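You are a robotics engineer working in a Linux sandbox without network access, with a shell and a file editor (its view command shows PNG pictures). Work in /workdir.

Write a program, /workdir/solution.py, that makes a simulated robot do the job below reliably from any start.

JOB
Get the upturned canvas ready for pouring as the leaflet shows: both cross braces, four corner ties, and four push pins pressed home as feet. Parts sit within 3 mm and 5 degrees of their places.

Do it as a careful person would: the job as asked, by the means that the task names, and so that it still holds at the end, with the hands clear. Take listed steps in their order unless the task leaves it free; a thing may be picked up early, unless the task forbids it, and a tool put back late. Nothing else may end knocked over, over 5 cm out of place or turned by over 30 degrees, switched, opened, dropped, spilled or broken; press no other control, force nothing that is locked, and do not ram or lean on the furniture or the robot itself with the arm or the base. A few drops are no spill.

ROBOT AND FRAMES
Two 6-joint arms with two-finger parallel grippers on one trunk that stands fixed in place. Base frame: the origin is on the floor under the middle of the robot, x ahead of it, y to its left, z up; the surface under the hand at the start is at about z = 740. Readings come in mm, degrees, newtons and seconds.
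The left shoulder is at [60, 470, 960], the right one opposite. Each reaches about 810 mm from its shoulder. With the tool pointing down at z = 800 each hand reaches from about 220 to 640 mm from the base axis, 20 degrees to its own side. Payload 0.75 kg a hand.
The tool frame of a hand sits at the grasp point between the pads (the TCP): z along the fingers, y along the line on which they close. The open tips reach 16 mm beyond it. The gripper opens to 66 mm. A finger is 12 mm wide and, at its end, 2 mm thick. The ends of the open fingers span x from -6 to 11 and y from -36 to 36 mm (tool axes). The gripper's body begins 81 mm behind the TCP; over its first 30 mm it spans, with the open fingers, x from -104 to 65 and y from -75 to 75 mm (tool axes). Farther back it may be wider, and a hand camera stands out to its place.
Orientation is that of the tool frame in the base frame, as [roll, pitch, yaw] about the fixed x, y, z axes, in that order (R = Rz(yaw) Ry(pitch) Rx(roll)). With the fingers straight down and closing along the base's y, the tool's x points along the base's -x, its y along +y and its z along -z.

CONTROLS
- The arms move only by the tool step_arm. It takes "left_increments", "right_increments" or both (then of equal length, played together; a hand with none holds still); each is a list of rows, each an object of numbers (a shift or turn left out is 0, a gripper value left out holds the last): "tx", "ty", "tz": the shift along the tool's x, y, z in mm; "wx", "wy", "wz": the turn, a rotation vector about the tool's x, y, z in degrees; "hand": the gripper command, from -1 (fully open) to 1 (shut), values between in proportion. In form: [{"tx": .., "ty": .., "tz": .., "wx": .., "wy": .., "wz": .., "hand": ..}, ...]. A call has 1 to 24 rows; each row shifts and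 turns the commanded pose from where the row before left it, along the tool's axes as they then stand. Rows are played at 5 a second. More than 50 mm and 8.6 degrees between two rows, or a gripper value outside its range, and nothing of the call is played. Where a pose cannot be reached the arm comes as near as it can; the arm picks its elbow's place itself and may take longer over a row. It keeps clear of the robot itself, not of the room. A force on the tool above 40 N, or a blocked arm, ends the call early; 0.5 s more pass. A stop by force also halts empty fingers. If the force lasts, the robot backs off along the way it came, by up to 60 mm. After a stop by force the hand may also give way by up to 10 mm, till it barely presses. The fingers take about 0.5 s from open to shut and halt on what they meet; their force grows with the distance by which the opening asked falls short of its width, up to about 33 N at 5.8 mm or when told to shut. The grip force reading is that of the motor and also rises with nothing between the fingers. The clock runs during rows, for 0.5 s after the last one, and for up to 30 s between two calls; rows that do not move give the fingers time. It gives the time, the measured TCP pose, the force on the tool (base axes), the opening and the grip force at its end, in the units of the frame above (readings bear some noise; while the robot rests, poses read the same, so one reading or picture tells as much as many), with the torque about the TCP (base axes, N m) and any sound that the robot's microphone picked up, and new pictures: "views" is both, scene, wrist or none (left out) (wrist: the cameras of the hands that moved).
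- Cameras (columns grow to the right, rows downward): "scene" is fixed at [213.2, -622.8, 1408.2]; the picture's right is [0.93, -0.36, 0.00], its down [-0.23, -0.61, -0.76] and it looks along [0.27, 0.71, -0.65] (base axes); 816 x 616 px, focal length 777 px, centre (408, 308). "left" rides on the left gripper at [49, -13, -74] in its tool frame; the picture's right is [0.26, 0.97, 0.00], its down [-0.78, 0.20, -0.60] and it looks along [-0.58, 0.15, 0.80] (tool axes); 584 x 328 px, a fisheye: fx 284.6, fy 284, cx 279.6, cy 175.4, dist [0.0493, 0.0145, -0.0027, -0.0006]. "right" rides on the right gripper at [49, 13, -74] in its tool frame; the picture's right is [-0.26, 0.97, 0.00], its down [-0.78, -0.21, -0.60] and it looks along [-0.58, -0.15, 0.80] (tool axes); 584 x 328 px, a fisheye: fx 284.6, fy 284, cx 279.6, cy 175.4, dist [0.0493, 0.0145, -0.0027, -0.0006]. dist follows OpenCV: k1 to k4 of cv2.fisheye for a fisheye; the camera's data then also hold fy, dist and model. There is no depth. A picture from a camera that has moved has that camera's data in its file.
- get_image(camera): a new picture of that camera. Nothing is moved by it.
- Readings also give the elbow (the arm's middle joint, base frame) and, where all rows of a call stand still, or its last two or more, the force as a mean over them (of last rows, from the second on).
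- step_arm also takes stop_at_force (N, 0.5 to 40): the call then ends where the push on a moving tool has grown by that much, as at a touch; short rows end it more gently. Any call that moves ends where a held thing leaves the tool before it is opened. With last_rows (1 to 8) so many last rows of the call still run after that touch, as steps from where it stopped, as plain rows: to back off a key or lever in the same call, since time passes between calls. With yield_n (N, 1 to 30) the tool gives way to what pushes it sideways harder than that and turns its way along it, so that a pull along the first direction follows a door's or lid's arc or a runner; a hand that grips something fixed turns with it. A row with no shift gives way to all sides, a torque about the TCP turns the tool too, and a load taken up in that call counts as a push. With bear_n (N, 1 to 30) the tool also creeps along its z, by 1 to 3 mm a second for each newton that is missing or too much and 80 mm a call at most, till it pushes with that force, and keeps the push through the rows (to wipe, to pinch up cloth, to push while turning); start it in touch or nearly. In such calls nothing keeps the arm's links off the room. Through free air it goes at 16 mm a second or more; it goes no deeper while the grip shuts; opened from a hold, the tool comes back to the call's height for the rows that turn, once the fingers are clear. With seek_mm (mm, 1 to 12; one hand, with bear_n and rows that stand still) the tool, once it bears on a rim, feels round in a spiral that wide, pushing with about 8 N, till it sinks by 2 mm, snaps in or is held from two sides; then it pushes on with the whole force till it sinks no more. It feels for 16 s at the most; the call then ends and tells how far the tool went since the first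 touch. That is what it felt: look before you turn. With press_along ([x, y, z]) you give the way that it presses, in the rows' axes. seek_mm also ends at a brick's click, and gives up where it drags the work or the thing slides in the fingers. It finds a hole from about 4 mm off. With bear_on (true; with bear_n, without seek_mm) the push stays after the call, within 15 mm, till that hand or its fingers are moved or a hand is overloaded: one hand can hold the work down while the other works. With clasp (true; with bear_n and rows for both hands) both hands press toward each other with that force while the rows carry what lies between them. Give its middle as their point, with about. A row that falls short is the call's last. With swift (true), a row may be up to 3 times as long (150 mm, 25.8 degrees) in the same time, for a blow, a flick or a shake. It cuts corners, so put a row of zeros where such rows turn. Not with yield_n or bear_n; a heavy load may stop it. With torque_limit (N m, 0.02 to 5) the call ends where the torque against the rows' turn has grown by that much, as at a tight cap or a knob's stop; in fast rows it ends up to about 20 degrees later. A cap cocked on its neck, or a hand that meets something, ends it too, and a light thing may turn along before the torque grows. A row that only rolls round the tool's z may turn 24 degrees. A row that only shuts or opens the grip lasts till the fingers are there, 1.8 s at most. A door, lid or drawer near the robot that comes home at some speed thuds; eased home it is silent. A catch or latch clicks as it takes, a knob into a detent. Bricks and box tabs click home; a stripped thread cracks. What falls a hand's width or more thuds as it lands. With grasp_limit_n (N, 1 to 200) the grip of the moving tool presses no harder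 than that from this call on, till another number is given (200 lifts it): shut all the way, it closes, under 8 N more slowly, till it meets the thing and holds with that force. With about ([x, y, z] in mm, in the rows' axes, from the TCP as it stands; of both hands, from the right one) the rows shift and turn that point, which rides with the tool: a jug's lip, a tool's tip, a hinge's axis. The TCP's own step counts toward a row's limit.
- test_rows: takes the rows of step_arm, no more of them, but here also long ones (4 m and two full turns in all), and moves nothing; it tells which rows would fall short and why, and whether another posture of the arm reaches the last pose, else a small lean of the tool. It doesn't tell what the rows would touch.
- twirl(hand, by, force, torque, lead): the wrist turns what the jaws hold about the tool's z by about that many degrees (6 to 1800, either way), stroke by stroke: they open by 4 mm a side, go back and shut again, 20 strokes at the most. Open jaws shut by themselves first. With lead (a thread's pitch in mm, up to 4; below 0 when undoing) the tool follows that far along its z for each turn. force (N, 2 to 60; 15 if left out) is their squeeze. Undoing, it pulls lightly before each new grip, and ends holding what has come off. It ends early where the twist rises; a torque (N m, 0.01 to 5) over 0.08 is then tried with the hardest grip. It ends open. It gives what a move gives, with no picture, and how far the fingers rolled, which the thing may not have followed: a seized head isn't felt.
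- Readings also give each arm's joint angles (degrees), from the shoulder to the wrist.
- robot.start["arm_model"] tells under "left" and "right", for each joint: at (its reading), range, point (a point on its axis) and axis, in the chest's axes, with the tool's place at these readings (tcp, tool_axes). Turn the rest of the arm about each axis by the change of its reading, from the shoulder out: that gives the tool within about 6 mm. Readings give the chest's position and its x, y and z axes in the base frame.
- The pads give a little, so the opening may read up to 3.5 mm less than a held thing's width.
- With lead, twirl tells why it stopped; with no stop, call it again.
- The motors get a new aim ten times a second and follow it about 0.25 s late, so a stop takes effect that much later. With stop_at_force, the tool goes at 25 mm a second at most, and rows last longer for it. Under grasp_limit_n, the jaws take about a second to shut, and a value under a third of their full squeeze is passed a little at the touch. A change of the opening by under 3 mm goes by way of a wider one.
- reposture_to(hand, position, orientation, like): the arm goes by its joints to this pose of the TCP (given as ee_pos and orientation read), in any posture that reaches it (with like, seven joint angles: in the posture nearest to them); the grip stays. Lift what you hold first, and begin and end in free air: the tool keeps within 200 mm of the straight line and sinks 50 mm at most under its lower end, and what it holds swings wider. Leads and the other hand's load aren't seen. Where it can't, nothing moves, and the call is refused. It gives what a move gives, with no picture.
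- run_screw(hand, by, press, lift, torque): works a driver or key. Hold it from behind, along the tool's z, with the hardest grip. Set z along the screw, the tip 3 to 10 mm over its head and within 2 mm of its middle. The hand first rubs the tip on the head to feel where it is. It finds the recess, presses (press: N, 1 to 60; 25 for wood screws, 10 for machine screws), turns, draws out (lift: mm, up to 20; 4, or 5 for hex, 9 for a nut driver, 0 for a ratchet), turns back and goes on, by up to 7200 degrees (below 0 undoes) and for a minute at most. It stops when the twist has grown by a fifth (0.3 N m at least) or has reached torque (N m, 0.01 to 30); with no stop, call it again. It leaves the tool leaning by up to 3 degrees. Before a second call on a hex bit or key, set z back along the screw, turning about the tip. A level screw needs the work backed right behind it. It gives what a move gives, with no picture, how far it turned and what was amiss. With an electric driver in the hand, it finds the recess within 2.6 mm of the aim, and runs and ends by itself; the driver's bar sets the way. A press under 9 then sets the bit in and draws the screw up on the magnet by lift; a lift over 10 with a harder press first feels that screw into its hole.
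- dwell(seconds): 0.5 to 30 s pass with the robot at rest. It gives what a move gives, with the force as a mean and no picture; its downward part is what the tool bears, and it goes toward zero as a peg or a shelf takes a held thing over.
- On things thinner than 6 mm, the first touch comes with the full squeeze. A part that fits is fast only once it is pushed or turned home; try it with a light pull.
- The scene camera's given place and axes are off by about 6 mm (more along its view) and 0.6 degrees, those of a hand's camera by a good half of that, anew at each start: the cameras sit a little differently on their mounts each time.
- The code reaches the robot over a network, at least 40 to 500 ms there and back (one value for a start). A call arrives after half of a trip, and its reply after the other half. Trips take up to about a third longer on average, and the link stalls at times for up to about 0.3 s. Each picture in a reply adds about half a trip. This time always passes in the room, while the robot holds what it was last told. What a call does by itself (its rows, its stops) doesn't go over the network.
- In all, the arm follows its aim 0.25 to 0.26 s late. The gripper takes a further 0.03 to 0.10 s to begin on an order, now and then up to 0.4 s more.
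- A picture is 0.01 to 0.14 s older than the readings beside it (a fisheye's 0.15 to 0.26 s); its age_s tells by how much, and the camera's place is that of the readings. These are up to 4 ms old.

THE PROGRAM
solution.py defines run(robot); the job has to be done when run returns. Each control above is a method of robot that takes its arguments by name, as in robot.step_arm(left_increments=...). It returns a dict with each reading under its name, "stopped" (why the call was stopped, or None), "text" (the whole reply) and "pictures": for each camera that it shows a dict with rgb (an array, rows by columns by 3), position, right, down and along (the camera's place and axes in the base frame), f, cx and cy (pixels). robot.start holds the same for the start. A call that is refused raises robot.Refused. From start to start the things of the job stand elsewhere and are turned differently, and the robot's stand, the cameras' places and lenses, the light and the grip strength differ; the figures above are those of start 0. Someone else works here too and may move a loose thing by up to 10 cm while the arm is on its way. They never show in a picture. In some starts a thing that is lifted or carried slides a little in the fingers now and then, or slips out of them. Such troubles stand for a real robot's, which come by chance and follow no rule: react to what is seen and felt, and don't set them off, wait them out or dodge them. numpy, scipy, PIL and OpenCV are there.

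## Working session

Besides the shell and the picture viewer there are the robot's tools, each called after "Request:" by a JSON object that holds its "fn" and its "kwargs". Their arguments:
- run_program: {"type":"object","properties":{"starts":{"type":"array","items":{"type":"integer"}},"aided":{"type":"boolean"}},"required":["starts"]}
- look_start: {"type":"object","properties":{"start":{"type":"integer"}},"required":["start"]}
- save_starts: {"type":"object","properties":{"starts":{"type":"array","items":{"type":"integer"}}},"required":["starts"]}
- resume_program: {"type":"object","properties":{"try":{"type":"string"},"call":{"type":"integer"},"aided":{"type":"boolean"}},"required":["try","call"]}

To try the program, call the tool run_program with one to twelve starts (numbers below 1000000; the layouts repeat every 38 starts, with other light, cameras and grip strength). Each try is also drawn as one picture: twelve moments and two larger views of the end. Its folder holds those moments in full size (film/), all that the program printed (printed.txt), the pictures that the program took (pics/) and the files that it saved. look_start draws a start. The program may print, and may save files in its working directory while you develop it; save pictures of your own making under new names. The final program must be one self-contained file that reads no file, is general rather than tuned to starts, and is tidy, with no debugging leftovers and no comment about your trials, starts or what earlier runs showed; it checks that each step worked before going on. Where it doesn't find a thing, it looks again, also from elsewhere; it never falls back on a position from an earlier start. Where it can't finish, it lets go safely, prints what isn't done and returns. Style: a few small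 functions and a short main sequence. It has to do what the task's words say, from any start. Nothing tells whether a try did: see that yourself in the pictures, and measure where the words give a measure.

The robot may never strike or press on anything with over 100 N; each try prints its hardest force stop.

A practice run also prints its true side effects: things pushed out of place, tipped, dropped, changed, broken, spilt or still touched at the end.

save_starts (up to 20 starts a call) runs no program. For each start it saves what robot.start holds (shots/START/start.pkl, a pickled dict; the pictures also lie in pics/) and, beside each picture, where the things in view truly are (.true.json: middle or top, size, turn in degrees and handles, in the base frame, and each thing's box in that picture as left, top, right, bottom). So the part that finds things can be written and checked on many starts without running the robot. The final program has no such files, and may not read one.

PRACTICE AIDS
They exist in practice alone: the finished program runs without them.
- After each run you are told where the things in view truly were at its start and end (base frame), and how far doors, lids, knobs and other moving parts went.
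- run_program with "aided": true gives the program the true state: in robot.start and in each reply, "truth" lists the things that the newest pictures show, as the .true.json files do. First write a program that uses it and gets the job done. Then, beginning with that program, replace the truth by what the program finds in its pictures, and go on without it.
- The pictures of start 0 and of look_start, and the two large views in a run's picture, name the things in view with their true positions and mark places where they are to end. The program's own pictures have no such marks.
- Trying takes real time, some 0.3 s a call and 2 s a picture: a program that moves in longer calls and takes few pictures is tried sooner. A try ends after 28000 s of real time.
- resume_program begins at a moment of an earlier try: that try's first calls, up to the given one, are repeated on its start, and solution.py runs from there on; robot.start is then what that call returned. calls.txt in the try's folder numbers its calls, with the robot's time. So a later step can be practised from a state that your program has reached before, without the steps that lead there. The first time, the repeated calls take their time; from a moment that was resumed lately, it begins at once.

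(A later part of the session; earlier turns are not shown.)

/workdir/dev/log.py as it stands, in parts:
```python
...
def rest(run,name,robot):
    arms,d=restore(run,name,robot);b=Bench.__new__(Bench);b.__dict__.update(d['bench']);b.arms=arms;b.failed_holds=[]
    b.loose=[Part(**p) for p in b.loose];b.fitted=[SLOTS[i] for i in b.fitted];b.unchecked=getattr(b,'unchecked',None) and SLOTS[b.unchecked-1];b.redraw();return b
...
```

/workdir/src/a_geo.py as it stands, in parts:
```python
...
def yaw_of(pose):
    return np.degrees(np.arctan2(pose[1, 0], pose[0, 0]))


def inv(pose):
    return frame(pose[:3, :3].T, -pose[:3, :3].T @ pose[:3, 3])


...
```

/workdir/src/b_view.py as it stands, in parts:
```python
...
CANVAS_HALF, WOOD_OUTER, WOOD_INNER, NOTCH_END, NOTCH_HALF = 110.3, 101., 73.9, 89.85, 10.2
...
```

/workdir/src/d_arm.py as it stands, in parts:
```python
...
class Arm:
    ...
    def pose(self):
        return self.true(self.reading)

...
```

```bash
cd /workdir && mkdir -p old/src_048 && cp src/* old/src_048/ && cp old/src_047/* src/ && cat src/i_act.py
```

```text
# ---------------------------------------------------------------- looking closely

def upright_spread(pose, level, height, yaw, tilt):
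    """A spread given in the base's axes, along and about the axes of a pose."""
    up = abs(pose[2, :3]) ** 2
    return np.r_[level + (height - level) * up, tilt + (yaw - tilt) * up]


def fit_part(views, part, spread):
    """A part's pose in some pictures. If the expected pose leads to a poor fit, others round it are tried.

    A pin's head alone fits any lean, so a lean other than the expected one has to match more edges.
    """
    fit = fit_pin if part.kind == 'pin' else functools.partial(fit_bar, part.kind)
    fits = [fit(views, part.pose, spread, reaches) for reaches in ((5, 3, 2, 2), (14, 10, 7, 5, 3, 2, 2))]
    if max(fit.share for fit in fits) < (.7 if part.kind == 'pin' else .85):
        fits += [fit(views, part.pose @ twist(way * jump), np.multiply(spread, 2), (20, 14, 10, 7, 5, 3, 2, 2))
                 for jump in np.diag([8, 6, 6, 1, 8, 6]) for way in (-1, 1)]
    per_degree = .8 * (part.kind == 'pin')
    return max(fits, key=lambda fit: fit.matched * fit.share - per_degree * angle(fit.pose[:3, 2], part.pose[:3, 2]))


def convincing(fit, kind):
    """Whether enough of a thing's edges were found. Those of a bar stand out poorly against the frame's wood."""
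    return fit.matched > 25 and fit.share > (.36 if kind in OUTLINES else .5)


def viewpoints(bench, point, count, distance, axis=np.zeros(3)):
    """An arm and its poses that look down on a point from well apart, across an axis."""
    choices = []
    for arm in bench.arms:
        poses = [aimed(bench, arm, point, *attitude, distance)
                 for attitude in itertools.product((0, 20, 40), (-20, 20), range(-150, 151, 50))]
        sights = np.array([(pose @ arm.mount)[:3, 3] - point for pose in poses])
        costs = np.array([strain(arm, pose) + abs(angle(sight, UP) - 25) / 12 + (norm(sight) - distance) / 20
                          + angle(-sight, (pose @ arm.mount)[:3, :3] @ CLEAR_SIGHT) / 6 for pose, sight in zip(poses, sights)])
        chosen, total, bearings = [], 2. * arm.parked, unit(sights) - np.outer(unit(sights) @ axis, axis)
        for _ in range(count):
            best = np.argmin(costs)
            chosen, total = chosen + [poses[best]], total + costs[best]
            costs = costs + 8 * np.exp(-norm(bearings - bearings[best]) / .5)
        choices.append((total, arm, chosen))
    total, arm, poses = min(choices, key=lambda choice: choice[0])
    dbg('viewpoints', arm.name, total)
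    if total == np.inf:
        raise Trouble('a part lies out of reach')
    return arm, poses


def study_pin(bench, part):
    """Look at a pin from several sides, till it is clear how it lies and where its needle is."""
    centre, views = part.pose[:3, 3], []
    arm, poses = viewpoints(bench, centre, 5, 125)
    for pose in poses:
        arm.grip = -1.
        travel(bench, arm, pose, rest=1)
        views.append(past_canvas(bench, arm.look(), centre))
        if len(views) > 1:
            fit, certainty = solve_pin(views, centre)
            note(study=fit.pose, views=len(views), certainty=certainty)  # DBG
            if fit.share < .3:
                raise Trouble('a pin is no longer where it was seen')
            if certainty > .22 and fit.share > .7:
                break
    part.pose, part.studied = above_table(fit.pose), True


def sight(bench, arm, part):
    """Refine the pose of a loose part from where the hand is. Gives how far it was off."""
    view = past_canvas(bench, arm.look(), part.pose[:3, 3])
    spread = upright_spread(part.pose, 4, 1, 12, 3) if part.kind == 'pin' else upright_spread(part.pose, 4, 1.5, 5, 4)
    fit = fit_part([view], part, spread)
    dbg('sight', part.kind, fit.matched, fit.share, untwist(inv(part.pose) @ fit.pose))
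    note(fit=fit.pose, kind=part.kind)  # DBG
    if not convincing(fit, part.kind):
        raise Trouble(f'the {part.kind} is no longer where it was seen')
    moved = norm(box_corners(*part.box()) - box_corners(fit.pose, HALF_SIZE[part.kind])).max()
    part.pose = fit.pose
    return moved


def sight_held(move):
    """See anew how the part sits in the fingers."""
    arm, part, photo = move.arm, move.part, move.arm.photo()
    view, part.pose = photo.past_fingers(arm.pose, arm.opening), arm.pose @ move.held
    fit = fit_part([photo], part, (3, 2, 3, 1, 8, 1)) if part.kind == 'pin' else fit_part([view], part, (2, .7, 2, 1, 3, 1))
    dbg('held', arm.opening, fit.matched, fit.share, untwist(inv(part.pose) @ fit.pose))
    note(fit=fit.pose, kind=part.kind)  # DBG
    if arm.opening < 7 or not convincing(fit, part.kind):
        raise Trouble(f'the {part.kind} has slipped')
    part.pose, move.held, move.view = fit.pose, inv(arm.pose) @ fit.pose, view


def sight_canvas(bench, view, parts, doubt=1.):
    """Refine the pose of the canvas, if enough of it is in view."""
    level = flat(*bench.canvas[:2, 3], FRAME_TOP, yaw_of(bench.canvas)) if doubt >= 1 else bench.canvas
    fit = fit_canvas(past_parts(view, parts + bench.fitted_parts()), level, doubt * np.array([3, 3, 1, .15, .15, 2]))
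    dbg('canvas', fit.matched, fit.share, untwist(inv(bench.canvas) @ fit.pose))
    note(fit=fit.pose, kind='canvas')  # DBG
    if convincing(fit, 'canvas'):
        bench.canvas = fit.pose
    elif fit.seen > 50 or doubt >= 1:
        raise Trouble('the canvas is no longer where it was seen')


def inspect(bench, slots):
    """Look at filled slots from two sides. Gives how far each part is off its place, along and about its axes."""
    centre, views, errors = np.mean([slot.pose[:3, 3] for slot in slots], 0), [], {}
    arm, poses = viewpoints(bench, apply(bench.canvas, centre), 2, 120 + .7 * HALF_SIZE[slots[-1].kind][0],
                            (bench.canvas @ slots[0].pose)[:3, 0])
    for pose in poses:
        arm.grip = -1.
        travel(bench, arm, pose, rest=1)
        views.append(arm.look())
        sight_canvas(bench, views[-1], [])
        views[-1].camera = inv(bench.canvas) @ views[-1].camera
    for slot in slots:
        covers = [other for other in bench.fitted if other.pose[2, 3] > slot.pose[2, 3]]
        fit = fit_part([past_parts(view, covers) for view in views], slot, (3, 3, 3, 4 if slot.kind == 'pin' else .2, 4, 3))
        errors[slot] = untwist(inv(slot.pose) @ fit.pose) if convincing(fit, slot.kind) else np.full(6, np.inf)
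        note(fit=bench.canvas @ fit.pose, kind=slot.kind)  # DBG
        dbg('CHECK' if slot is slots[-1] else 'recheck', slot.kind, fit.matched, fit.share, untwist(inv(slot.pose) @ fit.pose), near_truth(bench, Part(slot.kind, bench.canvas @ slot.pose)))
    return errors


def in_place(kind, error):
    """Whether a part with this error is home. A brace that lies flush can't be off lengthwise."""
    if kind == 'pin':
        return norm(error[:2]) < 2.6 and error[2] < 2.2 and norm(error[3:5]) < 5.3
    return (abs(error) < ((3, 3, 2.5, 5, 3, 4) if kind == 'tie' else (20, 2.5, 2, 5, 1.6, 3))).all()


def locate_canvas(bench):
    """Look for the canvas from high up, from one side after another."""
    for attitude, arm in itertools.product(CALIBRATION_VIEWS, sorted(bench.arms, key=lambda arm: arm.parked)):
        pose = aimed(bench, arm, bench.canvas[:3, 3], *attitude[:3], 250)
        if strain(arm, pose) < np.inf:
            travel(bench, arm, pose, rest=1)
            fit = search_canvas(arm.look(), bench.canvas, bench.fitted)
            if fit:
                bench.canvas = flat(*fit.pose[:2, 3], FRAME_TOP, yaw_of(fit.pose))
                return
    raise Trouble('the canvas cannot be found')


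# ---------------------------------------------------------------- handling parts

ENTRY = {'lower brace': 10., 'upper brace': 10., 'tie': 8., 'pin': 9.}  # how far above its place a part first touches
HOLE_STIFFNESS = 2.7  # N per mm that a pin goes in


def reach_for(bench, move):
    """Bring the open fingers round a part. Gives False if it lies so that the move must be planned anew."""
    arm, part = move.arm, move.part
    part.pose, grip = move.take.part, inv(move.take.part) @ move.take.tool
    arm.grip = -.5
    travel(bench, arm, shift(z=35) @ move.take.tool, rest=1)
    if sight(bench, arm, part) > 6:
        return False
    arm.grip = 1 - 2 * move.take.opening / WIDE
    above = shift(z=max(box_corners(*part.box())[:, 2].max() - (part.pose @ grip @ inv(TIP))[2, 3] + 3, 14))
    arm.move(above @ part.pose @ grip, 8)
    arm.settle(above @ part.pose @ grip, level=1.8, height=3, turn=1.5, tries=8)
    if sight(bench, arm, part) > 4:
        return False
    arm.glide(part.pose @ grip, level=1.2, pace=5, tries=10)
    miss = arm.miss(part.pose @ grip, FINGERTIP)
    dbg('at', miss, arm.force)
    if norm(miss[:3]) > 4:
        raise Trouble(f'the fingers did not get round the {part.kind}')
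    if arm.force[2] > 5:
        arm.move(shift(z=1 + max(miss[2], 0)) @ arm.pose, 4)
        dbg('eased', arm.miss(part.pose @ grip, FINGERTIP), arm.force)
    return True


def in_holder(bench, kind, pose):
    return kind == 'pin' and pose[2, 2] > .9 and abs(apply(inv(bench.canvas), pose[:3, 3])[:2]).max() > CANVAS_HALF


def draw_out(arm):
    """Ease a pin out of the holder by a steady pull, too light to lift the board. Gives whether it came out."""
    start, waits = arm.pose, 0
    for _ in range(60):
        miss = arm.miss(start, FINGERTIP)
        dbg('draw', miss, arm.force, arm.opening)
        if miss[2] < -14 or waits == 16:
            break
        if arm.force[2] > -7.5:
            arm.press(FINGERTIP, -2, [*.8 * miss[:2], 0, 0])
        if arm.force[2] < -6.5:
            arm.wait(30)
            waits += 1
    return arm.force[2] > -7.5 and miss[2] < -10


def despite_slip(action, *values, **options):
    """Carry an action through, as a part that slips may only have settled deeper between the fingers."""
    try:
        action(*values, **options)
    except Slip:
        action(*values, **options)


def pick(bench, move):
    """Shut the fingers and lift the part. They centre it and, unless it jams crosswise, turn it parallel to them."""
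    arm, held, grip = move.arm, inv(move.arm.pose) @ move.part.pose, move.take.grip
    move.held = held
    despite_slip(arm.fingers, 0, grip.gentle)
    turn = np.degrees(np.cross(held[:3, :3] @ grip.tool[:3, 1], (0, 1, 0))) * (arm.opening < PIN_LENGTH + 1.5)
    move.held = twist([held[0, 3], 0, held[2, 3], *turn]) @ frame(held[:3, :3])
    dbg('shut', arm.opening, grip.width)
    if not -11 < arm.opening - grip.width < (4 if grip.can_fit else 11):
        let_go(arm, move.take.opening + 4)
        raise Trouble(f'the fingers missed the {move.part.kind}')
    bench.redraw(but=move.part)
    lifted = shift(z=30) @ arm.pose
    if in_holder(bench, move.part.kind, move.part.pose) and not draw_out(arm):
        let_go(arm, move.take.opening)
        raise Trouble('a pin is stuck in the holder')
    despite_slip(arm.move, lifted, 8, rest=2)
    sight_held(move)


def carry(bench, move, goal):
    load = box_skin(move.held, np.add(HALF_SIZE[move.part.kind], 4), 10)
    travel(bench, move.arm, goal @ inv(move.held), load, rest=1)


def let_go(arm, opening, rise=30):
    arm.ease()
    arm.fingers(opening)
    arm.move(shift(z=rise) @ arm.pose, 6, rest=1)


def lay_down(bench, move, put):
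    """Set the part on a place, with the hand as planned there however the part has turned in the fingers.

    A pin that hangs by its ends is pushed level against the ground, as the least fall would set it rolling.
    """
    arm, place = move.arm, frame(put.tool[:3, :3], put.part[:3, 3])
    carry(bench, move, shift(z=20) @ place @ frame(move.held[:3, :3]))
    if not arm.loaded:
        raise Trouble(f'the {move.part.kind} has slipped')
    with contextlib.suppress(Trouble):
        sight_held(move)
    goal = place @ shift(*-move.held[:3, 3])
    arm.settle(shift(z=14) @ goal, level=2.5, height=6, turn=1.5, tries=6)
    arm.glide(shift(z=-4 * put.grip.gentle) @ goal, move.held[:3, 3], level=2.5, pace=5, tries=10)
    move.part.pose = frame(put.part[:3, :3], [*(arm.pose @ move.held)[:2, 3], put.part[2, 3]])
    let_go(arm, min(put.opening, put.grip.width + 9))


def put_back(bench, move):
    """Give up a move, and avoid its grip from now on. A pin from the holder is laid on a free place instead."""
    bench.failed_holds.append(move.take)
    move.part.studied, puts = False, []
    if not move.arm.loaded:
        return
    if in_holder(bench, move.part.kind, move.take.part):
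        options = [(move.arm, Grip(inv(move.held), move.take.grip.width))]
        puts = [put for _, pose in resting_places(bench, 'pin') for put in holds(bench, 'pin', pose, options, (0, 180)).values()]
    lay_down(bench, move, min(puts, key=lambda put: put.cost, default=move.take))


def outlook(bench, view, camera, point):
    """How much of the frame round a point would be in view from another camera pose, on its worse side."""
    view, marks = copy.copy(view), apply(bench.canvas, CANVAS_MARKS[:, :3])
    view.camera = camera
    weights = view.sees(marks) * unit(camera[:3, 3] - marks)[:, 2] ** 2 / (1 + (norm(marks - point) / 120) ** 2)
    return (weights @ CANVAS_MARKS[:, 3:5] ** 2).min()


def stand_off(bench, move, place):
    """Carry the part to where the camera shows its slot, turned as suits the way it is held. Gives that turned slot."""
    arm, grip = move.arm, Grip(inv(move.held), move.take.grip.width)
    put = move.put = holds(bench, move.part.kind, bench.canvas @ place, [(arm, grip)]).get((arm, grip))
    if put is None:
        raise Trouble(f'the {move.part.kind} sits badly in the fingers')
    view = past_parts(move.view, [move.part])

    def cost(offset):
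        sees = outlook(bench, view, offset @ put.tool @ arm.mount, put.part[:3, 3])
        return strain(arm, offset @ put.tool) + norm(offset[:2, 3]) / 20 + 150 / (sees + 5)

    offset = min((shift(x, y, 46) for x, y, _ in lattice((90, 90), 30).reshape(-1, 3)), key=cost)
    dbg('stand', offset[:2, 3], outlook(bench, view, offset @ put.tool @ arm.mount, put.part[:3, 3]), outlook(bench, view, shift(z=46) @ put.tool @ arm.mount, put.part[:3, 3]))
    carry(bench, move, offset @ put.part)
    place = inv(bench.canvas) @ put.part
    sight_held(move)
    sight_canvas(bench, move.view, [move.part])
    return place


def line_up(bench, move, place):
    """Bring the held part to just above its slot, as the camera sees both. Gives False if it shifts in the fingers."""
    arm, part, held = move.arm, move.part, move.held
    for k in range(5):
        above = bench.canvas @ shift(z=ENTRY[part.kind] + 5) @ place @ inv(move.held)
        point = apply(move.held, NEEDLE_TIP * (part.kind == 'pin'))
        miss, lean = arm.miss(above, point), angle(above[2, :3], arm.pose[2, :3])
        dbg('lined', miss, untwist(above @ inv(arm.pose))[3:5])
        if k and norm(miss[:2]) < 2 and abs(miss[2]) < 4 and abs(miss[3]) < 1 and lean < 1.5:
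            arm.glide(above, point, level=.9, tries=4)
            return True
        if k == 0:
            arm.follow([arm.joints(shift(z=z) @ above) for z in (max(-miss[2], 14), 14)], 15)
        if k == 0 or norm(miss[:2]) > 3 or miss[2] > 4 or lean > 1.2:
            arm.settle(shift(z=11) @ above, point, level=1.5, height=5, turn=.7, yaw=.6, tries=12)
        arm.glide(above, point, level=1.3, pace=4, tries=9)
        sight_held(move)
        sight_canvas(bench, move.view, [part], .3)
        if part.kind == 'pin':
            if norm(apply(move.held, PIN_HEAD) - apply(held, PIN_HEAD)) > 1.2:
                return False
            move.held = held
    return False


def seat_bar(arm, held, goal):
    """Lower a bar and press it down. Gives False if it is held up on the way."""
    point, home = held[:3, 3], goal @ inv(held)
    arm.glide(shift(z=-1.5) @ home, point, level=9, gain=.5, tries=12)
    dbg('down', untwist(inv(goal) @ arm.pose @ held), arm.force)
    if arm.force[2] / 3 - arm.miss(home, point)[2] > 5:
        return False
    arm.press(FINGERTIP, np.clip(10 - arm.force[2], 0, 7))
    return True


def press_pin(arm, held, goal):
    """Press a pin straight in, ever harder, till it snaps home. Gives False if it misses its hole.

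    The hole gives like a spring, which bare wood doesn't. A pin that has gone in is left there whatever happens,
    as pulling at it would lift the canvas.
    """
    point, home, least, arm.snapped = apply(held, NEEDLE_TIP), goal @ inv(held), np.inf, False
    arm.glide(shift(z=ENTRY['pin'] - 1) @ home, point, level=9, pace=1.2, gain=.5, tries=5)
    with contextlib.suppress(Trouble):
        for _ in range(20):
            miss, force = arm.miss(home, point), arm.force[2]
            dbg('press', miss, untwist(home @ inv(arm.pose))[3:5], arm.force)
            if arm.snapped or force > 22 or miss[2] > (1.5 if arm.loaded else 4):
                break
            excess = force - HOLE_STIFFNESS * miss[2]
            least = min(least, excess)
            if arm.loaded and (miss[2] < -7.3 and excess > least + 4.5 or miss[2] > -4.5 and force < 5):
                return False
            arm.press(point, 2, [*.8 * miss[:2], -.8, 0])
        arm.press(point, 1.5)
    dbg('press', arm.miss(home, point), untwist(home @ inv(arm.pose))[3:5], arm.force)
    return True


def press_head(bench, slot):
    """Press home a pin that stands proud, with the shut fingertips on its head."""
    ways = holds(bench, 'pin', bench.canvas @ slot.pose, list(itertools.product(bench.arms, ON_HEAD)))
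    if not ways:
        raise Trouble('the head of a pin cannot be reached')
    arm, grip = min(ways, key=lambda key: ways[key].cost)
    place, arm.grip = inv(bench.canvas) @ ways[arm, grip].part, -1.
    travel(bench, arm, shift(z=45) @ ways[arm, grip].tool, rest=1)
    sight_canvas(bench, arm.look(), [], .9)
    arm.grip, above = 1., shift(z=12) @ bench.canvas @ place @ grip.tool
    arm.move(shift(z=12) @ above, 8)
    arm.settle(shift(z=12) @ above, level=1.5, height=5, tries=8)
    arm.glide(above, pace=4, tries=9)
    press_pin(arm, inv(grip.tool), bench.canvas @ place)
    let_go(arm, 0)


def firmly_held(move):
    """Whether a part will bear being fitted. A pin must be held by both flanges, or be wedged aslant in its waist."""
    lean = angle(move.held[:3, 2], -UP)
    dbg('firm', move.arm.opening, lean)
    return move.part.kind != 'pin' or move.arm.opening > 15.9 or move.arm.opening < 13.8 and 42 < lean < 57


def install(bench, move, slot):
    """Fit the held part. If it doesn't go in, it is tried a little nearer or farther, which the camera judges worst."""
    arm, part = move.arm, move.part
    seat, offsets = press_pin if part.kind == 'pin' else seat_bar, [0, -2, 2, -3.5, 3.5]
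    for _ in range(len(offsets)):
        place = stand_off(bench, move, slot.pose) @ shift(offsets[0])
        if not firmly_held(move):
            raise Trouble(f'the {part.kind} sits badly in the fingers')
        if line_up(bench, move, place):
            if seat(arm, move.held, bench.canvas @ place):
                break
            offsets.pop(0)
            dbg('MISSED')
            arm.ease()
            arm.move(shift(z=15) @ arm.pose, 5)
    else:
        raise Trouble(f'the {part.kind} would not go in')
    bench.loose.remove(part)
    bench.fitted.append(slot)
    bench.unchecked = slot
    bench.redraw()
    let_go(arm, move.put.opening)
```

```bash
cd /workdir && cat src/j_main.py src/e_bench.py dev/e37.py dev/t9.py
```

```text
# ---------------------------------------------------------------- the job

CORNERS = [frame(rot('z', turn)) for turn in (0, 270, 90, 180)]  # the far ones first
BRACE_SLOTS = [Part('lower brace', flat(0, 0, -5, 90)), Part('upper brace', flat(0, 0, -5, 0))]
TIE_SLOTS = [Part('tie', corner @ flat((HOLE + PEG) / 2, (HOLE + PEG) / 2, 4.5, -45)) for corner in CORNERS]
PIN_SLOTS = [Part('pin', corner @ shift(HOLE, HOLE, 14.5)) for corner in CORNERS]
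SLOTS = BRACE_SLOTS + TIE_SLOTS + PIN_SLOTS  # in the canvas's frame, in the leaflet's order
MOST_STEPS, MOST_TROUBLES = 150, 14
MISHAPS = (Trouble, ValueError, IndexError, cv2.error)  # a step that fails, or a fit that breaks down


def advance(bench, slot):
    """Make one move toward filling a slot. If it goes wrong, the part is put back."""
    move = plan(bench, slot)
    dbg('PLAN', move.part.kind, move.arm.name, move.final, move.cost, move.part.pose[:3, 3], move.put.part[:3, 3], angle(move.take.tool[:3, 2], -UP), angle(move.put.tool[:3, 2], -UP))
    if move.part.kind == 'pin' and not move.part.studied:
        return study_pin(bench, move.part)
    try:
        if reach_for(bench, move):
            pick(bench, move)
            if not move.final:
                lay_down(bench, move, move.put)
            elif firmly_held(move):
                install(bench, move, slot)
            else:
                put_back(bench, move)
    except MISHAPS:
        put_back(bench, move)
        raise


def withdraw(bench):
    """Let go and lift the hands clear."""
    bench.redraw()
    for arm in bench.arms:
        if arm.grip > -1:
            let_go(arm, arm.opening + 8 * (arm.grip == 1), max(5, FRAME_TOP + 90 - arm.pose[2, 3]))
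            arm.grip = -1.


def find_everything(bench):
    withdraw(bench)
    if bench.leaflet is None:
        views = calibrate(bench)
        find_fixtures(bench, views)
        survey(bench, views)
    else:
        locate_canvas(bench)
        survey(bench)


def confirm(bench):
    """Check the part that was fitted last, and the tie beside a pin. One that is not home counts as loose again."""
    last = bench.unchecked
    slots = [slot for slot in bench.fitted if 0 < norm(slot.pose[:3, 3] - last.pose[:3, 3]) < 50] + [last]
    errors = inspect(bench, slots)
    for _ in range(2):
        if last.kind == 'pin' and errors[last][2] > 1.8 and in_place('pin', errors[last] / [1.2, 1.2, 5, 2, 2, 1]):
            press_head(bench, last)
            errors = inspect(bench, slots)
    faulty = [slot for slot in slots if not in_place(slot.kind, errors[slot])]
    bench.fitted, bench.unchecked = [slot for slot in bench.fitted if slot not in faulty], None
    if faulty:
        raise Trouble(f'the {faulty[0].kind} is not in its place')


def open_slots(bench):
    return [slot for slot in SLOTS if slot not in bench.fitted or slot is bench.unchecked]


def work(bench):
    for _ in range(MOST_STEPS):
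        if not open_slots(bench) or len(bench.troubles) == MOST_TROUBLES:
            return
        ckpt(f'{len(bench.fitted)}_{LOG.n}', bench)  # DBG
        try:
            if not bench.surveyed:
                find_everything(bench)
            elif bench.unchecked:
                confirm(bench)
            else:
                advance(bench, open_slots(bench)[0])
        except MISHAPS as trouble:
            dbg('TROUBLE', trouble)
            bench.troubles.append(str(trouble))
            bench.surveyed = False


def finish(bench):
    with contextlib.suppress(Trouble):
        withdraw(bench)
        for arm in bench.arms:
            park(bench, arm)
    if open_slots(bench):
        print('Not fitted:', ', '.join(slot.kind for slot in open_slots(bench)))
        print('What went wrong:', '; '.join(dict.fromkeys(bench.troubles)))
    else:
        print('Both braces, four ties and four pins are in place.')


def run(robot):
    robot = Log(robot)  # DBG
    bench = Bench(robot)
    work(bench)
    finish(bench)


# ---------------------------------------------------------------- what stands where, and moving clear of it

GRID, GRID_CENTRE, GRID_HALF = 2., shift(460, 60, 0), (320, 520)  # maps of the bench: step, middle and extent
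BOARD_HALF, HOLDER, HOLDER_HALF = (135, 265, 3), shift(0, 244, 8.5), (100, 18, 5.5)
LEAFLET_HALF, LEAFLET_SLOPE = (152, 210, 1), 61.
BODY_FRONT, BODY_TOP = 178., 832.  # the robot keeps its hands out of this corner
CLEAR_SIGHT = unit(np.array([0, -.3, 1]))  # where a hand's camera looks past the fingers, in its own axes


def box_corners(pose, half):
    return apply(pose, np.array(list(itertools.product((-1, 1), repeat=3))) * half)


def box_skin(pose, half, step):
    """Points all over the faces of a box."""
    spans = [np.linspace(-h, h, 2 + int(2 * h / step)) for h in half]
    faces = [np.meshgrid(*[span[[0, -1]] if i == k else span for i, span in enumerate(spans)]) for k in range(3)]
    return apply(pose, np.vstack([np.reshape(face, (3, -1)).T for face in faces]))


@functools.lru_cache
def hand_points(opening):
    """Points on the fingers, the two camera housings, the body and the wrist, in the tool frame."""
    points = []
    for finger in finger_corners(opening):
        for low, high, n in zip(finger, finger[1:], (16, 2, 2, 3)):
            sections = np.linspace(low, high, n)
            points.append(np.linspace(sections[:, [0, 1, 0, 2]], sections[:, [2, 3, 1, 3]], 5).reshape(-1, 3))
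    blocks = [((54, 0, -86), (11, 26, 11)), ((-79, 0, -119), (27, 24, 21)), ((0, 0, -91), (33, 75, 13)),
              ((0, 0, -170), (35, 35, 65))]
    return np.vstack(points + [box_skin(shift(*middle), half, 15) for middle, half in blocks])


def cells(points):
    """Rows and columns of points in the maps."""
    at = np.clip(points[..., :2] - GRID_CENTRE[:2, 3] + GRID_HALF, 0, np.multiply(2, GRID_HALF)) / GRID + .5
    return at[..., 1].astype(int), at[..., 0].astype(int)


def cell_place(col, row):
    return np.array([col, row]) * GRID - GRID_HALF + GRID_CENTRE[:2, 3]


@dataclass(eq=False)
class Part:
    kind: str
    pose: np.ndarray
    studied: bool = False

    def box(self, grow=0):
        return self.pose, np.add(HALF_SIZE[self.kind], grow)


class Bench:
    """The arms, and all that is known of the things on the table."""

    def __init__(self, robot):
        self.arms = [Arm(robot, name) for name in SIDES]
        self.canvas = self.board = self.leaflet = None
        self.cloth = np.full(np.add(cells(np.full(2, 1e4)), 1), TABLE, 'f4')
        self.loose, self.fitted, self.failed_holds, self.troubles = [], [], [], []
        self.surveyed, self.unchecked = False, None
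        self.redraw()

    def variation(self):
        """0, 1 or -1: changes with every trouble, so that things are looked for from other angles."""
        return (0, 1, -1)[len(self.troubles) % 3]

    def fitted_parts(self):
        return [Part(slot.kind, self.canvas @ slot.pose) for slot in self.fitted]

    def boxes(self, but):
        boxes = [part.box() for part in self.loose + self.fitted_parts() if part is not but]
        if self.canvas is not None:
            for side in (self.canvas @ frame(rot('z', turn)) for turn in range(0, 360, 90)):
                boxes.append((side @ shift(HOLE, 0, -1), (CANVAS_HALF - HOLE, CANVAS_HALF, 1)))
                boxes += [(side @ shift(HOLE, y, 4), (3, 3, 4)) for y in (-PEG, PEG)]
        if self.board is not None:
            boxes += [(self.board, BOARD_HALF), (self.board @ HOLDER, HOLDER_HALF)]
        return boxes + ([] if self.leaflet is None else [(self.leaflet, LEAFLET_HALF)])

    def redraw(self, but=None):
        """Map the heights of everything but one part, as they are and widened by several margins."""
        heights = self.cloth.copy()
        for box in self.boxes(but):
            points = box_skin(*box, 1.4)
            np.maximum.at(heights, cells(points), points[:, 2].astype('f4'))
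        self.heights = {margin: cv2.dilate(heights, disc(margin / GRID)) for margin in (0, 2, 6, 14)}

    def headroom(self, points, margin):
        return (points[:, 2] - self.heights[margin][cells(points)]).min()


def strain(arm, pose, opening=WIDE):
    """How awkward a pose is for an arm: 0 is easy, infinite is out of reach or too near the robot's own body."""
    q = arm.joints(pose)
    spare = np.array([q[2] - 38, q[4] - 16, 120 - q[4], 2 * (69.5 - q[1]), 135 - abs(q[3]), 3 * (170 - abs(q[5])), 22])
    if spare.min() >= 0 and pose[0, 3] < BODY_FRONT + 220:
        hand = apply(forward(arm.side, q), hand_points(opening))
        spare[-1] = 3 * np.maximum(hand[:, 0] - BODY_FRONT, hand[:, 2] - BODY_TOP).min()
    return np.inf if spare.min() < 0 else (np.maximum(1 - spare / 22, 0) ** 2).sum() * 6


def travel(bench, arm, goal, load=np.zeros((0, 3)), **options):
    """Go up, across and down to a pose, as low as is clear. The other arm first gets out of the way."""
    for other in bench.arms:
        if other is not arm:
            park(bench, other)
    arm.parked = False
    cross(bench, arm, goal, load, **options)


def cross(bench, arm, goal, load=np.zeros((0, 3)), **options):
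    body = np.vstack([hand_points(round(arm.opening)), hand_points(round(WIDE * (1 - arm.grip) / 2)), load])
    for level in np.arange(TABLE + 32, TABLE + 200, 8):
        ends = [arm.joints(shift(z=max(0, level - apply(pose, body)[:, 2].min())) @ pose) for pose in (arm.pose, goal)]
        way = np.linspace(*ends, 2 + int(np.abs((ends[1] - ends[0]) * [1, 1, 1, .4, .4, .2]).max()))
        if all(bench.headroom(apply(arm.true(forward(arm.side, q)), body), 14) > 10 for q in way):
            break
    dbg('cross', arm.name, level, ends[1])
    arm.follow([*ends, arm.joints(goal)], 30 if len(load) else 42, **options)


def park(bench, arm):
    if not arm.parked:
        cross(bench, arm, frame(DOWN, (290, 510 * arm.side, 960)))
        arm.parked = True


def aimed(bench, arm, target, lean, sideways, roll, distance, floor=0.):
    """A pose that shows a target in the clear part of the picture, drawn back as far as reach and room ask."""
    out = target - shoulder(arm.side)
    axes = rot('z', np.degrees(np.arctan2(out[1], out[0]))) @ rot('y', -lean) @ rot('x', sideways) @ DOWN @ rot('z', roll)
    pose = frame(axes, target - axes @ apply(arm.mount, distance * CLEAR_SIGHT))
    pose[2, 3] = max(pose[2, 3], floor)
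    for _ in range(80):
        if bench.headroom(apply(pose, hand_points(WIDE)), 14) < 12:
            pose[2, 3] += 4
        elif arm.joints(pose)[2] < 45:
            pose[:2, 3] -= 5 * unit(out[:2])
    return pose


def run(robot):
    global MOST_STEPS
    robot=Log(robot)
    bench=rest('047_start114','1_131',robot);MOST_STEPS=6
    work(bench)
from lib import *
import sys,time
for a in sys.argv[1:]:
    run,ck=a.split(':');b=rest(run,ck,None);slot=open_slots(b)[0]
    for p in b.loose:
        if p.kind=='pin':p.pose[2,3]=max(p.pose[2,3],748.5)
    t=time.time();m=plan(b,slot);print(a,m.arm.name,m.final,round(m.cost,1),m.part.pose[:3,3],m.put.part[:3,3],yaw_of(m.put.part),m.take.cost,m.put.cost,time.time()-t)
```

```bash
cd /workdir && cat src/d_arm.py src/c_parts.py
```

```text
# ---------------------------------------------------------------- one arm

# Expected size of an arm's errors: joint offsets, their sine and cosine parts, pose of its base, pose of its camera.
ERROR_SPREAD = np.array([1.2, 1.5, 1.5, 4, 4, 4] + [.4] * 12 + [15] * 3 + [.4] * 3 + [3] * 3 + [.35] * 3)
DEAD_BAND = np.array([.35, .8, .35, .15, .12, .4])  # how far a joint's command leads it before it moves
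STIFFNESS = np.array([1.7, 4.4, 4.5, 1., 1.2, .18])  # N m per degree
WIDE, FINGERTIP = 66., (PAD_X, 0, TIP_Z)
LIGHT_SQUEEZE, FULL_SQUEEZE = 6, 200  # N


class Trouble(Exception):
    """A step did not go as planned."""


class Slip(Trouble):
    """The fingers have closed further on what they held."""


class Arm:
    def __init__(self, robot, name):
        self.robot, self.name, self.side = robot, name, SIDES[name]
        self.errors = np.zeros(len(ERROR_SPREAD))
        self.grip, self.parked, self.snapped = -1., False, False
        self.balances = [white_balance(robot.start['pictures'][name]['rgb'])]
        self.read(robot.start)
        self.aim = self.q
        self.mount = inv(self.reading) @ camera_pose(robot.start['pictures'][name])

    def read(self, reply):
        axes = Rotation.from_euler('xyz', reply[self.name + '_orientation'], degrees=True).as_matrix()
        self.reading = frame(axes, reply[self.name + '_ee_pos'])
        self.q = inverse(self.side, self.reading)
        self.snapped |= 'snap' in reply['text']
        self.opening, self.force = reply[self.name + '_width'], np.array(reply[self.name + '_contact_force'])

    def true(self, reading, errors=None):
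        """Where the tool is at this reading."""
        e = self.errors if errors is None else errors
        q = inverse(self.side, reading)
        bent = q + e[:6] + e[6:12] * np.sin(np.radians(q)) + e[12:18] * np.cos(np.radians(q))
        return twist(e[18:24]) @ forward(self.side, bent) @ inv(forward(self.side, q)) @ reading

    def joints(self, pose):
        """The joint readings at which the tool is truly at this pose."""
        e = self.errors
        q = bent = inverse(self.side, inv(twist(e[18:24])) @ pose)
        for _ in range(3):
            q = bent - e[:6] - e[6:12] * np.sin(np.radians(q)) - e[12:18] * np.cos(np.radians(q))
        return np.r_[q[:5], (q[5] + 180) % 360 - 180]

    def camera(self, reading, errors):
        return self.true(reading, errors) @ self.mount @ twist(errors[24:])

    @property
    def pose(self):
        return self.true(self.reading)

    @property
    def loaded(self):
        return self.grip == 1 and self.opening > 7

    def rows(self, waypoints, step, rest):
        poses, q = [forward(self.side, self.aim)], self.aim
        for goal in waypoints:
            for n in itertools.count(1):
                leg = [forward(self.side, at) for at in np.linspace(q, goal, n + 1)]
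                moves = np.array([untwist(inv(a) @ b) for a, b in zip(leg, leg[1:])])
                if norm(moves[:, :3]).max() <= step and norm(moves[:, 3:]).max() <= 8:
                    break
            poses, q = poses + leg[1:], goal
        poses += poses[-1:] * rest
        return [dict(zip(('tx', 'ty', 'tz', 'wx', 'wy', 'wz'), untwist(inv(a) @ b).round(4).tolist()), hand=self.grip)
                for a, b in zip(poses, poses[1:])]

    def play(self, waypoints, step=25, rest=0, touching=False, **options):
        """Aim the joints through these angles, in rows of at most step mm."""
        rows = self.rows(waypoints, step, rest)
        for first in range(0, len(rows), 24):
            try:
                reply = self.robot.step_arm(**{self.name + '_increments': rows[first:first + 24]}, **options)
            except self.robot.Refused as refusal:
                raise Trouble(str(refusal))
            self.read(reply)
            if reply['stopped']:
                self.aim = self.q
                raise (Slip if 'left the tool' in reply['stopped'] else Trouble)(reply['stopped'])
        self.aim = waypoints[-1] if len(waypoints) else self.aim
        if not touching:
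            self.aim = self.q + np.clip(self.aim - self.q, -DEAD_BAND, DEAD_BAND)
        note(h=self.name, aim=self.aim, q=self.q, pose=self.pose, force=self.force)  # DBG

    def follow(self, waypoints, step=25, **options):
        """Go through these joint angles, with every joint's aim leading by its dead band."""
        moves = np.diff([self.q, *waypoints], axis=0)
        leads = .85 * DEAD_BAND * np.tanh(6 * moves / (norm(moves)[:, None] + 1))
        ahead = [q - .8 * move + lead if k == 0 else q + lead
                 for q, move, lead in zip(waypoints, moves, leads) if norm(move) > .05 for k in (0, 1)]
        self.play(ahead, step, **options)

    def move(self, pose, step=15, **options):
        self.follow([self.joints(pose)], step, **options)

    def jacobian(self, point):
        """How a point of the tool moves (x, y, z) and how the tool yaws, per degree of each joint."""
        pose, nudged = self.pose, [self.true(forward(self.side, self.q + d)) for d in np.eye(6) * .01]
        return np.array([self.miss(other, point, pose) for other in nudged]).T / .01

    def miss(self, goal, point, pose=None):
        pose = self.pose if pose is None else pose
        return np.r_[apply(goal, point) - apply(pose, point), untwist(goal @ inv(pose))[5]]

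    def steer(self, point, way):
        """The change of aim that moves a point by x, y, z and yaw: by the free-running wrist, and the shoulder to sink."""
        slopes, change = self.jacobian(point), np.zeros(6)
        change[[1, 3, 4, 5]] = np.linalg.solve(slopes[:, [1, 3, 4, 5]], way)
        if change[1] < 0 or way[2] >= 0:
            change[1], change[3:] = 0, np.linalg.solve(slopes[[0, 1, 3], 3:], np.delete(way, 2))
        return change / max(1, abs(change).max() / 4)

    def glide(self, goal, point=FINGERTIP, level=1., pace=2., gain=.6, tries=14):
        """Ease a point of the tool down to a pose, to within level of it sideways. Gives False if it is held up."""
        stalls, shoulder_joint = 0, np.eye(6)[1]
        for _ in range(tries):
            miss, before, lead = self.miss(goal, point), self.q[1], (self.aim - self.q)[1]
            note(glide=miss, force=self.force, lead=self.aim - self.q)  # DBG
            aside, height = norm(miss[:2]), -miss[2]
            if aside < level and height < 1:
                return True
            sink = min(.7 * height, pace) * (height >= 1) * (.4 if aside > level + height / 3 else 1)
            change = self.steer(point, np.r_[gain * miss[:2], -sink, gain * miss[3]])
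            slack = max(0, .6 * DEAD_BAND[1] - lead) if sink else min(0, .3 * DEAD_BAND[1] - lead)
            self.play([self.aim + change + slack * shoulder_joint], 5, touching=True)
            stalls = (stalls + 1) * (self.q[1] - before < .45 * change[1])
            if stalls > 1 and (self.aim - self.q)[1] > DEAD_BAND[1] + .3 and self.force[2] > 4:
                break
        return self.miss(goal, point)[2] > -1

    def press(self, point, force, way=np.zeros(4)):
        """Bear down harder on a point of the tool by this force, as it moves this way."""
        torque = -np.degrees(self.jacobian(point)[2]) / 1000 * force
        self.play([self.aim + torque / STIFFNESS + self.steer(point, way)], 2.5, touching=True)

    def settle(self, goal, point=FINGERTIP, level=.5, height=1., turn=1., yaw=None, tries=20):
        """Bring a point of the tool to within level and height (mm) and turn (degrees) of a pose."""
        stuck = np.zeros(6)
        for k in range(tries):
            miss = apply(goal, point) - apply(self.pose, point)
            twisted = untwist(goal @ inv(self.pose))[3:]
            note(settle=k, miss=np.r_[miss, twisted], q=self.q, lead=self.aim - self.q, level=level)  # DBG
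            leaning, turned = norm(twisted[:2]) > turn, abs(twisted[2]) > (yaw or turn)
            if norm(miss[:2]) < level and abs(miss[2]) < height and not leaning and not turned:
                return True
            need, slopes = self.joints(goal) - self.q, self.jacobian(point)[:3]
            if not leaning and norm(miss) < 4:
                need[3:] = 0, 0, twisted[2] / self.pose[2, 2] * turned
            if abs(miss[2]) < height / 2:
                need[:3] = np.insert(np.linalg.solve(slopes[:2, [0, 2]], (miss - slopes[:, 3:] @ need[3:])[:2]), 1, 0)
            else:
                need[:3] = np.linalg.solve(slopes[:, :3], miss - slopes[:, 3:] @ need[3:])
            active = abs(need) > np.r_[.4 * level / norm(slopes.T[:3]), .15, .15, .05]
            way, before = np.sign(need) * active, self.q
            free_play = np.maximum(.75 * DEAD_BAND - way * (self.aim - self.q), 0)
            relax = .3 * (self.q - self.aim) * ~active
            self.play([self.aim + way * (free_play + .75 * abs(need) + .04 * stuck) + relax], step=4, touching=k > 0)
            stuck = np.minimum(stuck + 1, 3) * active * (way * (self.q - before) < .25 * abs(need))
        return False

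    def ease(self):
        """Stop pushing: aim at where the arm is."""
        self.play([self.q], touching=True)

    def fingers(self, opening, gently=False):
        self.grip = float(np.clip(1 - 2 * opening / WIDE, -1, 1))
        self.play([], rest=8 if gently else 3, grasp_limit_n=LIGHT_SQUEEZE if gently else FULL_SQUEEZE)

    def wait(self, seconds):
        self.read(self.robot.dwell(seconds=seconds))

    def photo(self):
        picture = self.robot.get_image(camera=self.name)['pictures'][self.name]
        if len(self.balances) < 15:
            self.balances.append(white_balance(picture['rgb']))
        note(look=self.name, pose=self.pose, camera=self.camera(self.reading, self.errors), gains=np.median(self.balances, 0), opening=self.opening, reading=self.reading)  # DBG
        return View(picture, self.camera(self.reading, self.errors), np.median(self.balances, 0))

    def look(self, margin=6):
        return self.photo().past_fingers(self.pose, self.opening, margin)


# ---------------------------------------------------------------- braces and ties

BAR_WIDTH, TIE_HOLE = 20., (HOLE - PEG) / np.sqrt(2)
HALF_SIZE = {'lower brace': (89.5, 10, 5), 'upper brace': (89.5, 10, 5), 'tie': (48.8, 10, 4.5), 'pin': (9, 9, 15)}


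def bar_outline(kind):
    """The rim of a bar's top face, and the marks on that face."""
    x, y, z = np.subtract(HALF_SIZE[kind], (0, .3 * (kind != 'tie'), 0))
    r = 9 if kind == 'tie' else .5
    gap = NOTCH_HALF + 1 if kind == 'lower brace' else 0
    rim = line_edges((x, r - y, z), (x, y - r, z), (1, 0, 0), LESS_RED, 1)
    for s in (-1, 1):
        rim += line_edges((gap, s * y, z), (x - r, s * y, z), (0, s, 0), LESS_RED, 2)
        if kind == 'tie':
            rim += arc_edges((x - r, s * (y - r), z), r, s * np.arange(7, 90, 12), LESS_RED)
    marks = {'tie': arc_edges((TIE_HOLE, 0, z), 3.2, range(0, 360, 15), (1, 0, 0)),
             'lower brace': line_edges((NOTCH_HALF, -8, z), (NOTCH_HALF, 8, z), (1, 0, 0), ANY, 2), 'upper brace': rim[:1]}
    return turned_edges(rim, (0, 180)), turned_edges(marks[kind], (0, 180))


OUTLINES = {kind: bar_outline(kind) for kind in ('lower brace', 'upper brace', 'tie')}


def bar_edges(kind, view, pose):
    """A bar's marks and its outline in the picture: the rim, or the foot where the side is in view."""
    outline, marks = OUTLINES[kind][0].copy(), OUTLINES[kind][1]
    outline[facing(view, pose, outline) > 0, 2] *= -1
    return np.vstack([outline, marks])


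def fit_bar(kind, views, guess, spread, reaches):
    return fit_edges(views, functools.partial(bar_edges, kind), guess, spread, reaches)


# ---------------------------------------------------------------- push pins
# A pin's frame lies in the middle of its red body, with z from the needle to the head.

PIN_PROFILE = np.array([[-14.61, 0], [-14.6, 8.5], [-14.3, 8.82], [-11.7, 8.82], [-7.25, 6.12], [7.3, 6.12],
                        [10.95, 8.38], [13.4, 8.38], [14.6, 7.75], [14.61, 0]])  # z, radius
NEEDLE_TIP, PIN_HEAD = -23.5 * UP, 14.5 * UP
PIN_RADIUS, PIN_LENGTH = 8.5, 29.


def pin_edges(change, view, pose):
    """A pin's outline in the picture: the lines where its faces turn away, and the arcs of its rims between them."""
    eye, (z, r) = apply(inv(pose), view.camera[:3, 3]), PIN_PROFILE.T
    facing_eye, slopes, edges = np.degrees(np.arctan2(eye[1], eye[0])), np.diff(r) / np.diff(z), []
    away = np.degrees(np.arccos(np.clip((r[1:] + slopes * (eye[2] - z[1:])) / norm(eye[:2]), -1, 1)))
    for k, side in itertools.product(range(1, len(z) - 1), (-1, 1)):
        if slopes[k - 1] > slopes[k]:
            angles = [facing_eye + side * a for a in range(4, 180, 8) if (a < away[k - 1]) != (a < away[k])]
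            edges += arc_edges((0, 0, z[k]), r[k], angles, change)
        if 0 < away[k] < 180:
            out = rot('z', facing_eye + side * away[k])[:, 0]
            edges += line_edges(r[k] * out + z[k] * UP, r[k + 1] * out + z[k + 1] * UP, out, change, 1.3)
    edges, levels = np.array(edges), np.linspace(z[1], z[-2], 30)[:, None, None]
    crossings = eye + (edges[:, :3] - eye) * (levels - eye[2]) / (edges[:, 2:3] - eye[2] + 1e-9)
    return edges[(norm(crossings[..., :2]) > np.interp(crossings[..., 2], z, r) - .15).all(0)]


def fit_pin(views, guess, spread, reaches):
    """Find a pin's outline by its colour, then place it finely by its contrast."""
    rough = fit_edges(views, functools.partial(pin_edges, YELLOWER), guess, spread, reaches)
    fine = fit_edges(views, functools.partial(pin_edges, ANY), rough.pose, np.multiply(spread, .6), (2, 2))
    return fine if rough.share > .3 else rough


def pin_pose(centre, azimuth, tilt):
    return frame(rot('z', azimuth) @ rot('y', tilt), centre)


def unrolled(pose):
    """The same pin, with its y axis level."""
    return pin_pose(pose[:3, 3], np.degrees(np.arctan2(pose[1, 2], pose[0, 2])), angle(pose[:3, 2], UP))


def needle_sign(view, pose):
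    """How much a thin ridge stands out where the needle would be."""
    across = unit(np.cross(pose[:3, 2], pose[:3, 3] - view.camera[:3, 3]))
    axis = apply(pose, np.outer(np.arange(-21, -15, .5), UP))
    uv = view.project(axis[:, None] + np.arange(-4, 4.1, .25)[:, None] * across)
    usable = (sample(view.clear, uv) > .99).all(1)
    if angle(pose[:3, 2], view.camera[:3, 3] - axis[-1]) < 90:
        usable &= (sample(view.red, uv) < .2).all(1)
    if usable.sum() < 4:
        return 0
    strip = np.log(sample(view.light, uv)[usable])
    left, middle, right = strip[:, :-14], strip[:, 7:-7], strip[:, 14:]
    ridge = middle - np.clip(middle, np.minimum(left, right), np.maximum(left, right))
    return np.median(abs(ridge), 0).max()
```

```bash
cd /workdir && ls runs/047_start114 runs/047_start114/film | head -60; grep -n "def finger_corners" -A14 src/b_view.py; cat dev/lib.py; sed -n 1,30p src/a_geo.py
```

```text
runs/047_start114:
calls.txt
ck_0_0.pkl
ck_0_57.pkl
ck_1_104.pkl
ck_1_131.pkl
ck_1_155.pkl
ck_1_179.pkl
ck_1_181.pkl
ck_1_208.pkl
ck_1_232.pkl
ck_1_256.pkl
ck_1_258.pkl
ck_1_285.pkl
ck_1_309.pkl
ck_1_333.pkl
ck_1_335.pkl
ck_1_362.pkl
ck_1_386.pkl
ck_1_410.pkl
ck_1_412.pkl
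ck_1_439.pkl
ck_1_87.pkl
ck_1_91.pkl
dbg.txt
film
film.png
log.pkl
pics
printed.txt
solution.py

runs/047_start114/film:
00_0s.png
01_30s.png
02_77s.png
03_109s.png
04_183s.png
05_236s.png
06_358s.png
07_448s.png
08_625s.png
09_779s.png
10_1038s.png
11_1111s.png
8:def finger_corners(opening):
9-    """Corners of the sections of both fingers in the tool frame."""
10-    return np.array([[[[PAD_X + sx * half, sy * (opening / 2 + y), z] for sx in (-1, 1) for y in (inner, outer)]
11-                      for z, half, inner, outer in FINGER] for sy in (-1, 1)])
12-
13-
14-def camera_pose(picture):
15-    u, _, v = np.linalg.svd(np.array([picture['right'], picture['down'], picture['along']]).T)
16-    return frame(u @ v, picture['position'])
17-
18-
19-def white_balance(rgb):
20-    """Channel gains that make the greyish parts of a picture grey."""
21-    pixels, gains = rgb[::3, ::3].reshape(-1, 3), np.ones(3)
22-    pixels = pixels[(pixels.min(1) > 50) & (pixels.max(1) < 240)]
import glob
exec(''.join(open(f).read() for f in sorted(glob.glob('/workdir/src/[a-z]_*.py')))+open('/workdir/dev/log.py').read())
from ld import *
from mont import mont
def looks(d):
    L=load(d);o=[]
    for i,b in enumerate(L):
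        if 'look' in b:
            a=next(e for e in L[i::-1] if 'r' in e and b['look'] in e['r']['pictures'])
            b=dict(b);b['e']=a;o.append(b)
    return o
def mkview(b,margin=6):
    p=pic(b['e'],b['look']);v=View(p,b['camera'],b['gains']).past_fingers(b['pose'],b['opening'],margin);v.bgr=p['rgb'][...,::-1].copy();v.tool=b['pose'];v.n=b['n'];return v
def crop(v,P,r,k,im=None):
    u=v.project(np.array(P,float));im=v.bgr if im is None else im
    return cv2.resize(cv2.getRectSubPix(im,(2*r,2*r),(float(u[0]),float(u[1]))),None,fx=k,fy=k,interpolation=cv2.INTER_CUBIC)
def drawpin(v,pose,im,col=(0,255,0),k=1,o=(0,0)):
    ax=unit(np.cross(pose[:3,2],pose[:3,3]-v.camera[:3,3]))
    for s in (-1,1):
        P=pose[:3,3]+PIN_PROFILE[:,:1]*pose[:3,2]+s*PIN_PROFILE[:,1:]*ax
        cv2.polylines(im,[(((v.project(P)-o+.5)*k-.5)*16).astype('i4')],False,col,1,cv2.LINE_AA,4)
    cv2.circle(im,tuple((((v.project(apply(pose,NEEDLE_TIP))-o+.5)*k-.5)).astype(int).tolist()),2,col,-1)
def pincrop(v,poses,P,mm=36,size=200):
    r=int(mm*285/norm(v.camera[:3,3]-P));k=size/(2*r);im=crop(v,P,r,k);o=v.project(np.array(P,float))-r+.5
    for p in poses:drawpin(v,p,im,k=k,o=o)
    return im
"""Get an upturned canvas ready for pouring: two cross braces, four corner ties, four push pins.

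Lengths are in mm and angles in degrees. A pose is a 4x4 matrix, in the base frame unless said otherwise.
"""
import contextlib
import copy
import functools
import itertools
from dataclasses import dataclass

import cv2
import numpy as np
from scipy.optimize import least_squares
from scipy.spatial.transform import Rotation

# ---------------------------------------------------------------- poses

UP = np.array([0., 0., 1.])
DOWN = np.diag([-1., 1., -1.])  # tool axes with the fingers straight down


def rot(axis, degrees):
    c, s = np.cos(np.radians(degrees)), np.sin(np.radians(degrees))
    if axis == 'x':
        return np.array([[1, 0, 0], [0, c, -s], [0, s, c]])
    if axis == 'y':
        return np.array([[c, 0, s], [0, 1, 0], [-s, 0, c]])
    return np.array([[c, -s, 0], [s, c, 0], [0, 0, 1]])
```

View /workdir/runs/047_start114/film/06_358s.png

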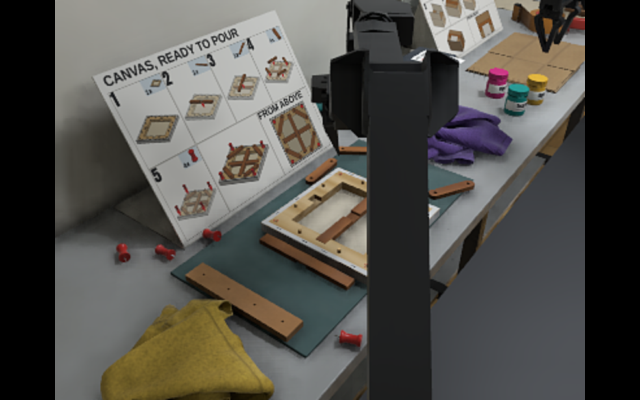

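```bash
cd /workdir && sed -n 1,8p src/b_view.py; cd dev; cat > t19.py <<'E'
from lib import *
b=rest('047_start114','1_131',None)
p=[p for p in b.loose if p.kind=='upper brace'][0]
print(p.pose,inv(b.canvas)@p.pose,CANVAS_HALF,yaw_of(inv(b.canvas)@p.pose), b.canvas)
print([(q.kind,q.pose[:3,3]) for q in b.loose])
E
python3 t19.py
```

```text
# ---------------------------------------------------------------- pictures

PAD_X, TIP_Z = 2.5, 16.  # middle of a finger's end in the tool frame
# Sections through a finger: z, half width, distance of the inner and the outer face from the tip's pad.
FINGER = np.array([[16, 4.5, 0, 2], [-36, 24.5, 2.6, 24], [-45, 28, 3, 27], [-54, 24, 3.5, 27], [-70, 22, 8, 27]])


def finger_corners(opening):
[[  1.     0.01  -0.   413.34]
 [ -0.01   1.     0.   129.98]
 [  0.    -0.     1.   749.02]
 [  0.     0.     0.     1.  ]] [[  1.     0.01  -0.     0.73]
 [ -0.01   1.     0.   126.84]
 [  0.    -0.     1.   -14.98]
 [  0.     0.     0.     1.  ]] 110.3 -0.3978808434678658 [[  1.     0.     0.   412.18]
 [ -0.     1.     0.     3.14]
 [  0.     0.     1.   764.  ]
 [  0.     0.     0.     1.  ]]
[('upper brace', array([413.34, 129.98, 749.02])), ('tie', array([554.17, -96.04, 748.23])), ('tie', array([ 537.71, -209.59,  748.15])), ('tie', array([ 463.49, -190.66,  748.9 ])), ('tie', array([ 319.  , -192.78,  748.67])), ('pin', array([577.39, 176.13, 750.1 ])), ('pin', array([607.96, 250.71, 748.5 ])), ('pin', array([660.76, 292.8 , 748.5 ])), ('pin', array([266.68, 214.33, 748.5 ]))]
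```

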